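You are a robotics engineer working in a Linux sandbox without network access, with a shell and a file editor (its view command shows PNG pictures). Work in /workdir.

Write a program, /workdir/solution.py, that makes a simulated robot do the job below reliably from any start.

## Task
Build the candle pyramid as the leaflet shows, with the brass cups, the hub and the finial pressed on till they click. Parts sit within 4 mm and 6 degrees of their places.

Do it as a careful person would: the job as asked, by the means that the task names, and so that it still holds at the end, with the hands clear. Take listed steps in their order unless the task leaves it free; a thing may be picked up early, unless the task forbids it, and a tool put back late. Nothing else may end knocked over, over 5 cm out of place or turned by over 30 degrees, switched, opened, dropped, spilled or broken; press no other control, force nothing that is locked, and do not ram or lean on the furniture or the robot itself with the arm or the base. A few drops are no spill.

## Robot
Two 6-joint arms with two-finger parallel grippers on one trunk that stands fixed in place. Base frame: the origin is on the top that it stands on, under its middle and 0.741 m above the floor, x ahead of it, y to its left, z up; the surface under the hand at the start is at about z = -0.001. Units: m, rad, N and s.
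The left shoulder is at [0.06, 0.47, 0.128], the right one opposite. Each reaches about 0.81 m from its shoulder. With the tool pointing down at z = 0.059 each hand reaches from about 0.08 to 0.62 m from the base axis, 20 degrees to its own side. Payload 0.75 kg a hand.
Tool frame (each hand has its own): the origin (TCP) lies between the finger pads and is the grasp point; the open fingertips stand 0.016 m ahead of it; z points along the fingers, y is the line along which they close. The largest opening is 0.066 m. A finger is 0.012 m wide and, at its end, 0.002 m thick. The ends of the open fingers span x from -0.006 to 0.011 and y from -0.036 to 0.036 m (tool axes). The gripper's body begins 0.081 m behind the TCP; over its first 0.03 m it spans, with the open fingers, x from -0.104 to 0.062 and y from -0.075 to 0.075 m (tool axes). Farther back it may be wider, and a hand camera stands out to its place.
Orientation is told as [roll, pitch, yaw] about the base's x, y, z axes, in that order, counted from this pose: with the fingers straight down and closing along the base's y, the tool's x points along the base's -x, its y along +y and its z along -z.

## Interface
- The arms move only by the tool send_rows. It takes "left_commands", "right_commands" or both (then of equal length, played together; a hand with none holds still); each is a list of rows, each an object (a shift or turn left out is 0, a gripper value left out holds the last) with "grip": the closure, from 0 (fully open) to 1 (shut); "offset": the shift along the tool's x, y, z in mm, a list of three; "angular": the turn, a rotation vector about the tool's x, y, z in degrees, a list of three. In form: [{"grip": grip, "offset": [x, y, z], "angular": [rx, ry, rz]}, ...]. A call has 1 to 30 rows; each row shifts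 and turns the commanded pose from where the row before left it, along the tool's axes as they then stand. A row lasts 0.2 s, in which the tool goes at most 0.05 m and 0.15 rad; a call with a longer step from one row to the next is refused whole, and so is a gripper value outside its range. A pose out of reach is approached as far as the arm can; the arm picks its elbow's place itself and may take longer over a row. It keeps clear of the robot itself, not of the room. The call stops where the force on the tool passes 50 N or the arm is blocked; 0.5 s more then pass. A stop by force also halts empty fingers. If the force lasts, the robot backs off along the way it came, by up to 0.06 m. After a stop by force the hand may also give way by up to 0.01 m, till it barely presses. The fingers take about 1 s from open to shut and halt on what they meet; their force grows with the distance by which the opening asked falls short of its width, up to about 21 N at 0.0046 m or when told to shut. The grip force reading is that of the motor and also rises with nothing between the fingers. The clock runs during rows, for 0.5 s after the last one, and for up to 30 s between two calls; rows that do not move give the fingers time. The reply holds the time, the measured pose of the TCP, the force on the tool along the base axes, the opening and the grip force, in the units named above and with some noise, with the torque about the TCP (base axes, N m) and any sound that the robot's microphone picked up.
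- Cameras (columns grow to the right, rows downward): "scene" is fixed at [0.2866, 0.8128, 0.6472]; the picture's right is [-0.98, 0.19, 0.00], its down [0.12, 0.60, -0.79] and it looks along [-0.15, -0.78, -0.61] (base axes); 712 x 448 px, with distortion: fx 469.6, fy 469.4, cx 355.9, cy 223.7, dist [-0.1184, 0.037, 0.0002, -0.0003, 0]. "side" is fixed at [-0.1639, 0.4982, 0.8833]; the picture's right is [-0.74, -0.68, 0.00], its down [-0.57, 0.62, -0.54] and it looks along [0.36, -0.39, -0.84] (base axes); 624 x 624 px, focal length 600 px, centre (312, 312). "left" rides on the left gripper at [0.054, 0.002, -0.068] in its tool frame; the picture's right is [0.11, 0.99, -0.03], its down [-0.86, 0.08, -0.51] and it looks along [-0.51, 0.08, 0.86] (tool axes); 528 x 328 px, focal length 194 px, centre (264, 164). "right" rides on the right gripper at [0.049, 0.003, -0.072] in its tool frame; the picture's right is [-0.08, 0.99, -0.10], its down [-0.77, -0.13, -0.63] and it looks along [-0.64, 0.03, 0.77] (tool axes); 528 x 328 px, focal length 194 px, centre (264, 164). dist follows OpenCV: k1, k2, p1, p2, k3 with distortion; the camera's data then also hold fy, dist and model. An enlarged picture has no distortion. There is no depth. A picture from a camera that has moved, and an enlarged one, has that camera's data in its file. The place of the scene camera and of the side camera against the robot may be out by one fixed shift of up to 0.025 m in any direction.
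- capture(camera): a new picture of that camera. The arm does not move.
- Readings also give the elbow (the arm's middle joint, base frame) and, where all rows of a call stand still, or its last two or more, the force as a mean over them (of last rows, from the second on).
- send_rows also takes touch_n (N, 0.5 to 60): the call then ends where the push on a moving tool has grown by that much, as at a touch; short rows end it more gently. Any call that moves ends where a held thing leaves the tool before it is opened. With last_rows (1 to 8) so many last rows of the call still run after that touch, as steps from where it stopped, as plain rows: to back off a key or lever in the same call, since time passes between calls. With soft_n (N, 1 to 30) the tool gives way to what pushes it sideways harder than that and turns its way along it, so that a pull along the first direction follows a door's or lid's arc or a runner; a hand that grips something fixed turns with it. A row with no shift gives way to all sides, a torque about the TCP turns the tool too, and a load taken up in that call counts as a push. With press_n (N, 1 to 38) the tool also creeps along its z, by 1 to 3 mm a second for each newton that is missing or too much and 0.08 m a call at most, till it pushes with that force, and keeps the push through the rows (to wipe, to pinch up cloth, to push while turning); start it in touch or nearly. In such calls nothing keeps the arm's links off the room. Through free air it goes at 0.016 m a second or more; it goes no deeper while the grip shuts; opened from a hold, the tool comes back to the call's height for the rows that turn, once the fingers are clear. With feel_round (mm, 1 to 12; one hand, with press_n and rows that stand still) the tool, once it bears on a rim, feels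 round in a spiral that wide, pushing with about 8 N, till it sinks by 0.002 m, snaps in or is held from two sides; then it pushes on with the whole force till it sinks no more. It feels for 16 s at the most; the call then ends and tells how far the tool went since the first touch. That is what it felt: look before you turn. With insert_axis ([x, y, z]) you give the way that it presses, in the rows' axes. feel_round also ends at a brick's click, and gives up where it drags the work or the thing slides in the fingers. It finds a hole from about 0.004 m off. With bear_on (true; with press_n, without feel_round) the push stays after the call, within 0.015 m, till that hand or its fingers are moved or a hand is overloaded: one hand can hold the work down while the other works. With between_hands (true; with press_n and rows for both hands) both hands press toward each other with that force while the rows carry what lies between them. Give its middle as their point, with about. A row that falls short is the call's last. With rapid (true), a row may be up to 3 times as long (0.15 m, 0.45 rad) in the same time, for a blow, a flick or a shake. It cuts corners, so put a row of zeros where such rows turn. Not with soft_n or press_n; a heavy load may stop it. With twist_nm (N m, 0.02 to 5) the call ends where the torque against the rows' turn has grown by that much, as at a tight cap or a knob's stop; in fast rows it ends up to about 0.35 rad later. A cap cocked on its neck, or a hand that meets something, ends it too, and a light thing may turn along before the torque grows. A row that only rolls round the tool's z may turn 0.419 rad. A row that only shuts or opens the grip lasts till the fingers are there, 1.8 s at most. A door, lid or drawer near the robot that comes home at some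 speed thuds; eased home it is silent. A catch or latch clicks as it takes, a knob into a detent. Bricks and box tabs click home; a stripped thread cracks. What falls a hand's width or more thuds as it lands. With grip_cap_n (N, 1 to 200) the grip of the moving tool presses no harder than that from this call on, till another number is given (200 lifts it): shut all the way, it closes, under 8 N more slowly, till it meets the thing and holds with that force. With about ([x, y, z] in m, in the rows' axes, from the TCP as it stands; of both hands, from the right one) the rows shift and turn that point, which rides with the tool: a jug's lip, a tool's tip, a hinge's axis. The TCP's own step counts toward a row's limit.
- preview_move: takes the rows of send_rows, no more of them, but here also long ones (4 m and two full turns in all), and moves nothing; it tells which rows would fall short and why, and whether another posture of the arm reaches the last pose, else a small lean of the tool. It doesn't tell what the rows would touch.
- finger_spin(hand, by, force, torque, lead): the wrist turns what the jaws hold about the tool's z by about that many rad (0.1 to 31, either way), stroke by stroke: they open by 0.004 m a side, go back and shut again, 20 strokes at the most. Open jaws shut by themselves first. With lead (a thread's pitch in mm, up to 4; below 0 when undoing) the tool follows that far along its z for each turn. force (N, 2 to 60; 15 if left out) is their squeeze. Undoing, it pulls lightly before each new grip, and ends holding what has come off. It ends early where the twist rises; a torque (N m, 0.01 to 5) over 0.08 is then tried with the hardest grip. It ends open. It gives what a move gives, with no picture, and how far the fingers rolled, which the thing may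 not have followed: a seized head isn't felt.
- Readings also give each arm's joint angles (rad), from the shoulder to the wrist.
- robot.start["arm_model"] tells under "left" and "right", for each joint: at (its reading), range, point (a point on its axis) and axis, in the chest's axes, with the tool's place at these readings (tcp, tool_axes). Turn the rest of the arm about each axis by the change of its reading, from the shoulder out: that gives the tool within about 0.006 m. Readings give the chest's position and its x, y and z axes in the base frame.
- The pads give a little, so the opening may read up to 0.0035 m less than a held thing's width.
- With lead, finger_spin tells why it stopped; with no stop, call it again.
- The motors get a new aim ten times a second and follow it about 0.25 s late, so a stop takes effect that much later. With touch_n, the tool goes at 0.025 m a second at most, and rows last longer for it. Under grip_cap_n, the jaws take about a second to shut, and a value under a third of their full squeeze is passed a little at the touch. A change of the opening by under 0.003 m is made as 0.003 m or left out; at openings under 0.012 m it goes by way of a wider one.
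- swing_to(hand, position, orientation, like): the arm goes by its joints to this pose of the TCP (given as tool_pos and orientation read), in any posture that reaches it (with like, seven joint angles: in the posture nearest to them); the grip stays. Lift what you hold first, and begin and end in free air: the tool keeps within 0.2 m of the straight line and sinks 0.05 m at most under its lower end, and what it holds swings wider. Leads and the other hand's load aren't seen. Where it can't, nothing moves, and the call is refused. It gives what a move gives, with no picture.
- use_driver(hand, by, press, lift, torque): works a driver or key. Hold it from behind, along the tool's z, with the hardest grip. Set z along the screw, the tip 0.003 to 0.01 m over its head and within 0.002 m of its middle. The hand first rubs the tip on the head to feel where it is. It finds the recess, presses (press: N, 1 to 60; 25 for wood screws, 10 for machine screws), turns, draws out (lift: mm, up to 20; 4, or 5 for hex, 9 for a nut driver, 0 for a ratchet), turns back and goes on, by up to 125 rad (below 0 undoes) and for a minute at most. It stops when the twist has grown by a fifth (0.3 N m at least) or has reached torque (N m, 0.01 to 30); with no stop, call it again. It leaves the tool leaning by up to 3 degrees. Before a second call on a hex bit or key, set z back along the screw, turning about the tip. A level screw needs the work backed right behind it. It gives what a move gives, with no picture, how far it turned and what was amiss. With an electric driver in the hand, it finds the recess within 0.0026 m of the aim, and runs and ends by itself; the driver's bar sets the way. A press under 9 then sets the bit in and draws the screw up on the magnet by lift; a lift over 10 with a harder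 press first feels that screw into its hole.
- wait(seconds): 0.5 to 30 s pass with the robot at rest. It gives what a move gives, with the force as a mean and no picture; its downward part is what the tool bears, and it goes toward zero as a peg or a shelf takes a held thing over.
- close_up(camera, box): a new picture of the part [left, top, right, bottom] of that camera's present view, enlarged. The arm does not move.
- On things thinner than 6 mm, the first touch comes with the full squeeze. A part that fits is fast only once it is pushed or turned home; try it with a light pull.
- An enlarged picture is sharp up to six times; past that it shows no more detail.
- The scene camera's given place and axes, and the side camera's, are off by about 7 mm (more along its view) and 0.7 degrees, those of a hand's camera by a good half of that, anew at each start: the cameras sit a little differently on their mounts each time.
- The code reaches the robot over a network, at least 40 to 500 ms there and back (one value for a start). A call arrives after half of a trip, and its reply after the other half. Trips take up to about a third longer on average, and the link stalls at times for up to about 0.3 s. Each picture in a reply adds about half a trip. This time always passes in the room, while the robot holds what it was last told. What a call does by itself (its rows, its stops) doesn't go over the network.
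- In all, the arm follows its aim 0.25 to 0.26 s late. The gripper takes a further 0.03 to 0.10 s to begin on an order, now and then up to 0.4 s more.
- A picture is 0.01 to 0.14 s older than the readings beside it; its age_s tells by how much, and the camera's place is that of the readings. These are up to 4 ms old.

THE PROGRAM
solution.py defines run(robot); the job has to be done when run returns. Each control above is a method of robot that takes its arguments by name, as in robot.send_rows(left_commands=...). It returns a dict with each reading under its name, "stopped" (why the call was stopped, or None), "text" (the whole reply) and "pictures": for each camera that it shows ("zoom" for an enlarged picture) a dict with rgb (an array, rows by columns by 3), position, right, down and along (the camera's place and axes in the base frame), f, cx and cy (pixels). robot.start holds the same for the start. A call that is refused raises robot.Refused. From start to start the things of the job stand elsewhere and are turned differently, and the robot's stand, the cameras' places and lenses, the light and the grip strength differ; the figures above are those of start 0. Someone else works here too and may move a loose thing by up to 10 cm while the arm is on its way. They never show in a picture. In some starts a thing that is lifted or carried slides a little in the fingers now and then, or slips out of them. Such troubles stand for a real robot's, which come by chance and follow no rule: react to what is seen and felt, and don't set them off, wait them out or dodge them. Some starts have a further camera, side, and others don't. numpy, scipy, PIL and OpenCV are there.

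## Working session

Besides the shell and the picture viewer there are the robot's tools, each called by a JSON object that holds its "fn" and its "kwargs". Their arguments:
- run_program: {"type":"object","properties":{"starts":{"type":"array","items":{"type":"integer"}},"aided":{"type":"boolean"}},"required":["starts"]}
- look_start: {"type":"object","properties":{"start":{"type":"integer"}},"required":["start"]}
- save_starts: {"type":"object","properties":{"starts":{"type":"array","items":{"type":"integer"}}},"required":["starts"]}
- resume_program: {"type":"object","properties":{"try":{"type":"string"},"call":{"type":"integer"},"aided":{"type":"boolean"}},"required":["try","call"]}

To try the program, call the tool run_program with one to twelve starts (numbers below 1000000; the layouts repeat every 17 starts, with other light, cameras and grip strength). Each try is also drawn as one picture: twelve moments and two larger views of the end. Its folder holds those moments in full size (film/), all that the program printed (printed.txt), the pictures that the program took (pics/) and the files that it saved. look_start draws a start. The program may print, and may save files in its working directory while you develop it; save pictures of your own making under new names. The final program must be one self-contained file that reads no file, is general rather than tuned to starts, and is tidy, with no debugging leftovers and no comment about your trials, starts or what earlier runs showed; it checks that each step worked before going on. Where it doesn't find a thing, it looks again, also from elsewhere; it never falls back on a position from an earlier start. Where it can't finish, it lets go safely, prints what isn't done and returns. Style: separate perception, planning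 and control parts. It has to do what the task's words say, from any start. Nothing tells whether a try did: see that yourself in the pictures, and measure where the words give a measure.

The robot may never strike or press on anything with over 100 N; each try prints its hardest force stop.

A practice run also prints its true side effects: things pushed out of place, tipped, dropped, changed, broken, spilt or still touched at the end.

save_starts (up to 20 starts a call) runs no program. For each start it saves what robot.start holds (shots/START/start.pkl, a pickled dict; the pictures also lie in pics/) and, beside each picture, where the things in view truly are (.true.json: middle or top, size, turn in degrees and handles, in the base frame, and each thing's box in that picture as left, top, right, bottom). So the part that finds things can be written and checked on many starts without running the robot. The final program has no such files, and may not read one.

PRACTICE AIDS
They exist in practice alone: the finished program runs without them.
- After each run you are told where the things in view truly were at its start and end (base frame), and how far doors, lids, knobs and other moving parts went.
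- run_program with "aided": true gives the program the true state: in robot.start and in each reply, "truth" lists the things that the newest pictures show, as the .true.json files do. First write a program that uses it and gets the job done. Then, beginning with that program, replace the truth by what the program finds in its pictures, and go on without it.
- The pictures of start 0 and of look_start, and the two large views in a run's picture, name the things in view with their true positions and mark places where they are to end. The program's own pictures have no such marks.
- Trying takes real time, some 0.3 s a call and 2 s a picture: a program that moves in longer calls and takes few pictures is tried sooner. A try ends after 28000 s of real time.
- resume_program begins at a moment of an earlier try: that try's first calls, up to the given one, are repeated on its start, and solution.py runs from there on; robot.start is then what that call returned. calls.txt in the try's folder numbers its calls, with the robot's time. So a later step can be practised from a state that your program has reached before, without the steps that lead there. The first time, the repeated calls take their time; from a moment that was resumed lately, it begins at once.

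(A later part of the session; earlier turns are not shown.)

```bash
cd /workdir && cat dev/fit0.py dev/calfit.py dev/sheet.py dev/lib.py dev/mkcal.py
```

```text
# simple offline single-picture fitter
from lib import *
import kin, pickle
class Pic:
    def __init__(s,p):
        s.bgr=cv2.imread(p['file']);s.f=p['f'];s.c=np.array([p['cx']-.5,p['cy']-.5]);s.C=kin.cam_pose(p);s.file=p['file']
        L=np.log(cv2.GaussianBlur(s.bgr.astype('f4'),(0,0),.7)+25)
        s.L=cv2.GaussianBlur(s.bgr.astype('f4'),(0,0),.7)
        s.h,s.w=L.shape[:2]
        def opp(g):
            m=g.mean(2,keepdims=True);return m+2.5*(g-m)
        s.gx=opp(cv2.Sobel(L,-1,1,0)/8);s.gy=opp(cv2.Sobel(L,-1,0,1)/8)
    def maps(s):
        xx,xy,yy=(s.gx**2).mean(2),(s.gx*s.gy).mean(2),(s.gy**2).mean(2);M=[]
        for a in np.arange(12)*np.pi/12:
            c,n=np.cos(a),np.sin(a);al=c*c*xx+2*c*n*xy+n*n*yy;g=np.maximum(al-4*(xx+yy-al),0);M.append((g/(g+.05**2)).astype('f4'))
        return M
    def proj(s,P): return P[:,:2]/P[:,2:]*s.f+s.c
def edges(pic,shape,T,k,hide=None,sp=3):
    eye=inverse(T)[:3,3]/k
    P,N,kind,col=shape.edges(eye,sp/pic.f)
    Q=apply(T,P*k);n=unit((N@T[:3,:3].T)[:,:2]);u=pic.proj(Q)
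    ok=(Q[:,2]>.02)&(u[:,0]>3)&(u[:,1]>3)&(u[:,0]<pic.w-4)&(u[:,1]<pic.h-4)
    if hide is not None: ok&=~hide(Q)
    return P[ok],Q[ok],u[ok],n[ok],kind[ok]
def coarse(pic,shape,T,k,hide=None,rng=30,step=2,rolls=np.arange(-6,7,1.5)):
    M=np.array([np.pad(cv2.dilate(m,np.ones((step+1,step+1))),rng+60,constant_values=.2) for m in pic.maps()]);best=(-1,)
    g=np.arange(-rng,rng+1,step);dx,dy=[a.ravel() for a in np.meshgrid(g,g)]
    P,Q,u,n,kind=edges(pic,shape,T,k,hide,4)
    if len(P)<10: return T,0
    c=unit(Q.mean(0));b=np.round(np.arctan2(n[:,1],n[:,0])/np.pi*12).astype(int)%12
    e1=unit(np.cross(c,[0,1,0]));e2=np.cross(c,e1)
    for roll in rolls:
      for sc in(.96,1,1.04):
        Rs=Rotation.from_rotvec((dx[:,None]*e1+dy[:,None]*e2)/pic.f+c*roll*DEG).as_matrix()
        d=Q.mean(0)*(sc-1)
        X=np.einsum('sij,nj->sni',Rs,Q+d);U=np.round(X[...,:2]/X[...,2:]*pic.f+pic.c+rng+60).astype(int)
        S=M[b[None],np.clip(U[...,1],0,M.shape[1]-1),np.clip(U[...,0],0,M.shape[2]-1)].mean(1);i=S.argmax()
        if S[i]>best[0]: best=(S[i],kin.pose(Rs[i])@shift(*d)@T)
    return best[1],best[0]
def measure(pic,u,n,L):
    t=np.arange(-L-1.5,L+1.51,.5);X=u[:,None]+t[None,:,None]*n[:,None];tn=n[:,::-1]*[1,-1]
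    V=sum(cv2.remap(pic.L,(X+a*tn[:,None]).astype('f4'),None,cv2.INTER_CUBIC,borderMode=cv2.BORDER_REPLICATE) for a in(-1,0,1))/3
    G=(V[:,2:]-V[:,:-2]);t=t[1:-1]
    Gn=G/(V.mean(1,keepdims=True)+25);m=Gn.mean(2,keepdims=True);E=np.sqrt(((m+2.5*(Gn-m))**2).mean(2))
    pk=(E[:,1:-1]>=E[:,:-2])&(E[:,1:-1]>E[:,2:]);S=np.where(pk,E[:,1:-1],0)*np.exp(-.5*(t[1:-1]/L*1.3)**2)
    i=S.argmax(1)+1;r=np.arange(len(u));a,b,c=E[r,i-1],E[r,i],E[r,i+1]
    d=t[i]+.5*np.clip(.5*(a-c)/(a-2*b+c-1e-9),-1,1);w=np.where(S.max(1)>0,b**2/(b**2+.03**2),0)
    return d,w
def jac(pic,Q,n):
    g=np.c_[n,-(n*Q[:,:2]).sum(1)/Q[:,2]]*(pic.f/Q[:,2:]);return np.c_[g,np.cross(Q,g)]
def fine(pic,shape,T,k,hide=None,Ls=(6,5,4,3,2,2,1.5)):
    for L in Ls:
        P,Q,u,n,kind=edges(pic,shape,T,k,hide,2)
        if len(P)<10: return T,0,None
        d,w=measure(pic,u,n,L);J=jac(pic,Q,n);x=np.zeros(6)
        for it in range(5):
            W=w/(1+((d-J@x)/(L/4))**2)**2;H=J.T@(W[:,None]*J);x=np.linalg.solve(H+np.diag([1e4]*3+[1e2]*3),J.T@(W*d))
        T=nudge(x)@T
    return T,W.mean(),H
def draw(pic,items,z=2,hide=None):
    im=cv2.resize(pic.bgr,None,fx=z,fy=z,interpolation=cv2.INTER_CUBIC)
    for shape,T,k in items:
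        P,Q,u,n,kind=edges(pic,shape,T,k,hide)
        for p,kk in zip(u,kind): cv2.circle(im,tuple(((p+.5)*z*16-8).astype(int)),14,[(255,255,0),(255,0,255),(0,255,255)][kk],-1,cv2.LINE_AA,4)
    return im
def mkbase(a=105,h=16,rp=60,rc=56.2,dp=5.3,dc=4.3,pin=2.5):
    R=a/np.cos(np.pi/8);an=np.pi/8+np.arange(8)*np.pi/4
    return Shape([Block([(R*np.cos(t),R*np.sin(t),z) for t in an for z in(-h,0)],0,1.5),Turned([(pin,0),(pin,47),(pin-1,48)],0)],
      [round_hole(x,0,0,dp) for x in(-rp,rp)]+[round_hole(x,y,0,dc) for x in(-rc,rc) for y in(-rc,rc)])
FING=Shape([Block([(x,sg*y,z) for z,xs,ys in((16,(-6,6),(32,36)),(-50,(-28,28),(38,62)),(-75,(-18,18),(38,62))) for x in xs for y in ys],0) for sg in(1,-1)])
def finger_hide(Ctool,m=5): return lambda Q:FING.hides(apply(Ctool,Q)*1000,Ctool[:3,3]*1000,m)
if __name__=='__main__':
    import sys,sheet
    B=mkbase()
    for run in sys.argv[1:]:
        L=kin.load('../runs/'+run);tb=L[0][2]['truth'][0];k=tb['size'][0]/210
        W=shift(*tb['centre'][:2],tb['foot_top_z'][0]+16*k)@turn_z(tb['yaw']*DEG);out=[];ims=[];prev={}
        for n,kw,r in L:
            if 'left_tool_pos' in r: last=r
            if n=='note': cmd=kw['cmd']
            if n=='capture':
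                h=kw['camera'];pic=Pic(r['pictures'][h]);tool=kin.rd_pose(last,h);hide=finger_hide(inverse(tool)@pic.C)
                if last[h+'_finger_gap']<.06: continue
                T,s0=coarse(pic,B,inverse(pic.C)@W,k,hide);T,q,H=fine(pic,B,T,k,hide)
                D=twist_of(inverse(tool)@W@inverse(T)@inverse(pic.C)@tool)
                out.append(dict(h=h,tool=tool,C=pic.C,T=T,q=q,H=H,W=W,k=k,cmd=cmd,p=r['pictures'][h],rd=last))
                ims.append(draw(pic,[(B,T,k)],1,hide))
                if len(out)%8==0: print(h,'%.2f %.2f'%(s0,q),D[:3]*1000,D[3:]/DEG)
        pickle.dump(out,open(f'fit_{run}.pkl','wb'));sheet.sheet(ims[::10][:9],'../view/a.png',3)
        print(np.round([o['q'] for o in out],2))
from lib import *
import kin,pickle,sys
from scipy.optimize import least_squares
def grav(h,q):
    F=kin.frames(h,q)
    ms=[(1,F[1]@[0.02,0,.2,1],.8),(2,F[2]@[0,0,.1,1],.32),(3,F[3]@[0,0,.05,1],.41),(4,F[4]@[0,0,.045,1],.115),(5,F[5]@[-.012,0,-.095,1],.6)]
    ax=[F[0][:3,2],F[1][:3,1],F[2][:3,1],F[3][:3,2],F[4][:3,1],F[5][:3,2]]
    return np.array([sum(np.cross(c[:3]-F[j][:3,3],[0,0,-9.81*m])@ax[j] for l,c,m in ms if l>=j) for j in range(6)])
TERMS=dict(off=6,cam=6,base=6,comp=6,gain=6,back=6,gsign=6,scale=1)
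PR=dict(off=[.1]*6,cam=[.005]*3+[.01]*3,base=[.0005]*3+[1e-5,1e-5,.01],comp=[.02]*6,gain=[.02]*6,back=[.01]*6,gsign=[.01]*6,scale=[.003])
def fit(D,h,terms,verbose=True):
    for d in D:
        d['qq']=kin.ik(h,d['tool']);d['g']=grav(h,d['qq']);d['L']=np.linalg.cholesky(d['H']+1e-6*np.eye(6)).T;d['e']=kin.ik(h,d['cmd'])-d['qq']
    em=np.median([d['e'] for d in D],0);em=(np.percentile([d['e'] for d in D],15,0)+np.percentile([d['e'] for d in D],85,0))/2
    M=nudge(np.mean([twist_of(inverse(d['tool'])@d['C']) for d in D],0));qm=np.mean([d['qq'] for d in D],0)
    for d in D: d['qq']=kin.ik(h,d['C']@inverse(M))
    def unp(x):
        p={k:np.zeros(n) for k,n in TERMS.items()};i=0
        for t in terms:p[t]=x[i:i+TERMS[t]];i+=TERMS[t]
        return p
    def errs(x):
        p=unp(x);E=[]
        for d in D:
            q=d['qq']+p['off']+p['comp']*d['g']+p['gain']*(d['qq']-qm)+p['back']*np.tanh((d['e']-em)/.003)+p['gsign']*np.tanh(d['g']/.03)
            C=kin.fk(h,q)@M@nudge(p['cam']);T=inverse(C)@d['W']@nudge(p['base']);T[:3,3]*=1+p['scale'];E.append(twist_of(T@inverse(d['T'])))
        return np.array(E)
    pr=np.concatenate([PR[t] for t in terms])
    f=lambda x:np.r_[np.concatenate([d['L']@e/3 for d,e in zip(D,errs(x))]),x/pr]
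    s=least_squares(f,np.zeros(len(pr)),x_scale=pr,loss='soft_l1',f_scale=2,max_nfev=15)
    E=errs(s.x);P=np.array([apply(nudge(e),d['T'][:3,3])-d['T'][:3,3] for d,e in zip(D,E)])
    print(h,terms,'cost %.0f'%s.cost,'base pos err mm',1.48*np.median(abs(P),0)*1000,'deg',1.48*np.median(abs(E[:,3:]),0)/DEG)
    if verbose:
        for t in terms: print('    ',t,unp(s.x)[t])
    return unp(s.x),M
if __name__=='__main__':
  for run,h in(('005_start2','left'),('006_start0','left'),('006_start0','right'),('006_start3','left'),('006_start3','right')):
    D=[d for d in pickle.load(open(f'fit_{run}.pkl','rb')) if d['h']==h and d['q']>.5]
    fit(D,h,['off','cam','base','scale'],0);fit(D,h,['off','cam','base','scale','comp'],0);fit(D,h,['off','cam','base','scale','comp','gain','back','gsign'])
import sys, cv2, numpy as np
def sheet(files, out, cols=3, scale=1.0):
    ims=[cv2.imread(f) if isinstance(f,str) else f for f in files]
    ims=[cv2.resize(i,None,fx=scale,fy=scale,interpolation=cv2.INTER_AREA if scale<1 else cv2.INTER_CUBIC) for i in ims]
    h=max(i.shape[0] for i in ims); w=max(i.shape[1] for i in ims)
    rows=(len(ims)+cols-1)//cols
    S=np.zeros((rows*h,cols*w,3),np.uint8)
    for k,i in enumerate(ims):
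        S[k//cols*h:k//cols*h+i.shape[0],k%cols*w:k%cols*w+i.shape[1]]=i
        if isinstance(files[k],str):
            cv2.putText(S,files[k][-28:],(k%cols*w+3,k//cols*h+12),0,0.4,(0,255,255),1)
    cv2.imwrite(out,S)
if __name__=='__main__':
    sheet(sys.argv[4:],sys.argv[1],int(sys.argv[2]),float(sys.argv[3]))
import glob
for _f in sorted(glob.glob('/workdir/src/*.py')): exec(compile(open(_f).read(),_f,'exec'))
np.set_printoptions(precision=4,suppress=True,linewidth=200)
from calfit import *
import json
CAL={}
PR['base']=[.03]*3+[.02,.02,.003]
for h in('left','right'):
    D=[d for d in pickle.load(open('fit_006_start0.pkl','rb')) if d['h']==h and d['q']>.5]
    p,M=fit(D,h,['off','cam','base','scale']);CAL[h]=(p['off'].tolist(),(M@nudge(p['cam'])).tolist(),(D[0]['W']@inverse(nudge(p['base']))@inverse(D[0]['W'])).tolist())
s=pickle.load(open('../shots/0/start.pkl','rb'));p=s['pictures']['right'];C=np.array(CAL['right'][2])@kin.fk('right',kin.ik('right',kin.rd_pose(s,'right'))+CAL['right'][0])@np.array(CAL['right'][1])
def bp(u,v,z):
    d=C[:3,:3]@[(u-263.5)/p['f'],(v-163.5)/p['f'],1];return C[:3,3]+d*(z-C[2,3])/d[2]
im=p['rgb'].astype(int);m=(im[...,0]-im[...,2]>50);v,u=np.nonzero(m[35:90,170:225]);hub=bp((u.min()+u.max())/2+170,(v.min()+v.max())/2+35,.033)
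m=(im[...,0]-im[...,1]>50);v,u=np.nonzero(m[:60,60:130]);P=np.array([bp(a+60,b,.006) for a,b in zip(u,v)]);c=P.mean(0);d=np.linalg.svd(P-c)[2][0]
fin=[c[0],c[1],np.arctan(d[1]/d[0])];print(hub,fin)
open('cal0.py','w').write(f'CAL={CAL}\nHUB={hub.tolist()}\nFIN={[float(x) for x in fin]}\n')
```

```bash
cd /workdir && P=runs/010_start0/pics && python3 dev/sheet.py view/a.png 3 1 $P/008_zoom.png $P/025_zoom.png $P/029_zoom.png $P/031_zoom.png $P/047_zoom.png $P/065_zoom.png $P/069_zoom.png $P/071_zoom.png && python3 dev/sheet.py view/b.png 3 1 $P/084_zoom.png $P/100_zoom.png $P/104_zoom.png $P/106_zoom.png $P/125_zoom.png $P/145_zoom.png $P/149_zoom.png $P/152_zoom.png && python3 dev/sheet.py view/c.png 3 1 $P/{169,185,190,193,195,198,211,226,233,235,237,241,259,274,281,283,285,289}_zoom.png; ls $P; cat runs/010_start0/printed.txt | head -150
```

```text
000_left.json
000_left.png
000_right.json
000_right.png
000_scene.json
000_scene.png
000_side.json
000_side.png
008_zoom.json
008_zoom.png
025_zoom.json
025_zoom.png
029_zoom.json
029_zoom.png
031_zoom.json
031_zoom.png
047_zoom.json
047_zoom.png
065_zoom.json
065_zoom.png
069_zoom.json
069_zoom.png
071_zoom.json
071_zoom.png
084_zoom.json
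084_zoom.png
100_zoom.json
100_zoom.png
104_zoom.json
104_zoom.png
106_zoom.json
106_zoom.png
125_zoom.json
125_zoom.png
145_zoom.json
145_zoom.png
149_zoom.json
149_zoom.png
152_zoom.json
152_zoom.png
169_zoom.json
169_zoom.png
185_zoom.json
185_zoom.png
190_zoom.json
190_zoom.png
193_zoom.json
193_zoom.png
195_zoom.json
195_zoom.png
198_zoom.json
198_zoom.png
211_zoom.json
211_zoom.png
226_zoom.json
226_zoom.png
233_zoom.json
233_zoom.png
235_zoom.json
235_zoom.png
237_zoom.json
237_zoom.png
241_zoom.json
241_zoom.png
259_zoom.json
259_zoom.png
274_zoom.json
274_zoom.png
281_zoom.json
281_zoom.png
283_zoom.json
283_zoom.png
285_zoom.json
285_zoom.png
289_zoom.json
289_zoom.png
cup
gap 0.0459 0.0
settle 2 [0.2, -0.3, -0.2]
settle 2 [-0.1, 0.0, 0.5]
gap 0.0177 21.0
    0.003 [-0.1 -0.4  3.5] 0.0177 [-0.4, 0.3, -2.3] []
    0.006 [ 0.6 -0.2  5.9] 0.0177 [0.7, 0.7, -2.8] []
    0.01 [ 0.1  0.2 10.4] 0.0177 [0.8, 0.4, -2.5] []
    0.015 [ 0.7  0.2 15.5] 0.0177 [0.6, 0.1, -2.8] []
    0.02 [ 0.5 -0.7 20.3] 0.0177 [0.6, 0.2, -2.2] []
    0.03 [-0.2  0.2 30.6] 0.0177 [0.0, -0.9, -2.3] []
    0.04 [ 0.4  0.3 40.5] 0.0177 [0.2, 0.9, -2.0] []
    0.05 [ 0.2 -0.1 51.1] 0.0177 [0.3, 0.7, -2.2] []
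settle 3 [-0.0, -0.4, 0.3]
cup back [ 0.2487 -0.5332  0.6875] [-0.7, 0.7, 6.3]
gap 0.0466 0.0
candle
gap 0.0466 0.1
settle 3 [-0.2, -0.4, -0.9]
settle 2 [0.5, -0.1, -0.4]
gap 0.0122 20.9
    0.003 [ 0.7 -0.8  4.4] 0.0122 [-0.1, -0.1, -2.5] []
    0.006 [ 0.6 -0.3  6.3] 0.0122 [0.9, -0.6, -1.1] []
    0.01 [ 0.8  0.1 11. ] 0.0119 [0.7, 0.9, -1.8] []
    0.015 [-0.7 -0.7 15.7] 0.0119 [-0.1, 0.5, -2.6] []
    0.02 [-0.8 -0.5 20.8] 0.0119 [0.1, -1.0, -1.7] []
    0.03 [-0.3 -0.1 30.3] 0.0119 [-1.5, -0.7, -2.4] []
    0.04 [-0.3  0.1 41.3] 0.0119 [0.1, -0.5, -2.6] []
    0.05 [ 0.   0.1 51.2] 0.0119 [-0.1, -0.4, -1.8] []
settle 1 [0.4, -0.1, 1.0]
candle back [0.6968 0.2475 1.4157] [0.2, 0.6, 5.0]
gap 0.0462 0.1
pillar
gap 0.0459 0.1
settle 3 [0.5, 0.2, 0.8]
settle 1 [0.5, 0.7, 0.6]
gap 0.0143 21.5
    0.003 [-0.5  0.8  3.1] 0.0143 [0.9, 0.9, -2.3] []
    0.006 [-0.7  0.6  4.6] 0.0143 [-0.3, -0.2, -1.8] []
    0.01 [-0.   0.2 10.3] 0.0143 [-0.3, 0.4, -1.3] []
    0.015 [ 0.8  0.1 15.5] 0.0143 [0.6, 0.1, -1.2] []
    0.02 [ 0.6 -0.2 20.3] 0.0143 [0.1, 0.5, -2.3] []
    0.03 [ 0.3  0.2 29.7] 0.0143 [0.3, 0.5, -2.5] []
    0.04 [ 0.1  0.2 40.4] 0.0143 [-0.7, 0.7, -1.9] []
    0.05 [-0.7  0.5 50.5] 0.0143 [-0.3, -1.2, -1.9] []
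settle 5 [9.5, -10.8, 44.6]
pillar back [ 10.2283 -13.1211  44.7109] [0.5, 0.1, 0.9]
gap 0.0462 0.1
turntable
gap 0.0258 0.1
settle 2 [0.4, 0.4, -0.5]
settle 5 [-0.5, 0.9, -1.0]
gap 0.0048 21.2
    0.003 [-1.1 -0.   3. ] 0.0048 [-0.4, -0.2, -1.6] []
    0.006 [-0.9  0.3  5.4] 0.0048 [-2.4, 0.4, -2.3] []
    0.01 [-1.2  0.4  9.8] 0.0048 [0.6, 0.1, -2.5] []
    0.015 [-1.   0.2 13.6] 0.0048 [-3.4, 0.3, -1.9] []
    0.02 [-1.2  0.1 20.8] 0.0048 [-0.6, -0.3, -2.2] []
    0.03 [-0.4  1.  30.8] 0.0048 [0.2, -0.5, -2.8] []
    0.04 [-0.2  0.2 39.1] 0.0048 [-0.5, -0.2, -2.9] []
    0.05 [-0.6  0.8 50.6] 0.0048 [-0.2, 0.1, -1.3] []
settle 5 [6.7, -9.8, 31.8]
turntable back [  7.1103 -13.5216  32.2826] [0.6, 0.5, 1.2]
gap 0.0269 0.1
hub
gap 0.066 0.0
settle 3 [-0.4, 0.5, 0.1]
settle 1 [-0.5, -0.2, 1.5]
gap 0.0507 21.2
    0.003 [-0.2  0.1  4.5] 0.0507 [0.1, -0.3, -1.8] []
    0.006 [0.4 0.2 8.1] 0.0507 [0.1, 0.2, -2.8] []
    0.01 [-0.1 -0.3  9.9] 0.0507 [1.1, -0.3, -1.3] []
    0.015 [-0.2 -0.5 15.4] 0.0507 [0.4, 0.2, -2.2] []
    0.02 [ 0.3 -0.1 20.6] 0.0507 [0.5, -1.0, -1.5] []
    0.03 [-0.1 -0.4 31.3] 0.0507 [0.3, 0.1, -2.6] []
    0.04 [ 0.1  0.  40.7] 0.0507 [0.5, -0.2, -2.6] []
    0.05 [-0.2 -0.4 51. ] 0.0507 [1.0, 0.1, -1.5] []
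settle 1 [-0.2, 0.2, 1.2]
hub back [-0.1854  0.4985 -0.0337] [0.2, 0.3, 3.0]
gap 0.066 0.0
vane
gap 0.033 0.0
settle 3 [-0.1, 0.2, 1.3]
settle 1 [0.2, 0.6, 1.5]
gap 0.0088 21.3
    0.003 [0.4 0.4 4.7] 0.0088 [0.4, -0.4, -2.0] []
    0.006 [0.6 0.5 7.2] 0.0088 [-0.6, 0.4, -1.6] []
    0.01 [ 0.6  0.8 11. ] 0.0088 [0.7, -0.9, -2.4] []
    0.015 [ 0.2  0.5 16. ] 0.0088 [-0.2, 0.4, -3.2] []
    0.02 [ 0.   0.2 20.2] 0.0088 [0.0, -0.3, -1.5] []
    0.03 [-0.2 -0.1 30.4] 0.0088 [-0.1, 1.0, -1.5] []
    0.04 [ 0.   0.4 39.8] 0.0088 [0.2, 0.8, -2.2] []
    0.05 [-0.   0.4 50.2] 0.0088 [-0.2, -0.1, -2.4] []
settle 5 [-0.2, -0.1, 2.2]
vane back [-0.0266  0.302   1.265 ] [0.7, -0.2, 2.0]
gap 0.0326 0.1
finial
gap 0.0466 0.0
settle 2 [0.0, -0.2, -0.5]
settle 3 [-0.2, -1.0, 1.6]
gap 0.0146 20.9
    0.003 [0.7 0.2 3.8] 0.0146 [0.1, 0.5, -1.4] []
    0.006 [1.  0.2 6.9] 0.015 [0.2, 0.6, -2.1] []
    0.01 [ 1.2  0.5 11.4] 0.0146 [-0.3, 0.2, -2.7] []
    0.015 [ 1.2  0.6 16.2] 0.0146 [-0.4, -0.4, -2.0] []
    0.02 [ 1.5  0.5 20.9] 0.0146 [0.5, -0.3, -2.5] []
    0.03 [ 1.   0.3 31.8] 0.0146 [1.0, 0.1, -2.0] []
    0.04 [ 1.1  0.5 41.6] 0.0146 [0.0, 0.3, -2.5] []
    0.05 [ 1.4  0.6 51.6] 0.0146 [-0.1, 0.1, -2.0] []
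settle 3 [0.1, -0.7, 0.6]
finial back [-0.9903 -0.0751 -0.6733] [-0.4, 1.1, 1.1]
gap 0.0462 0.0
```

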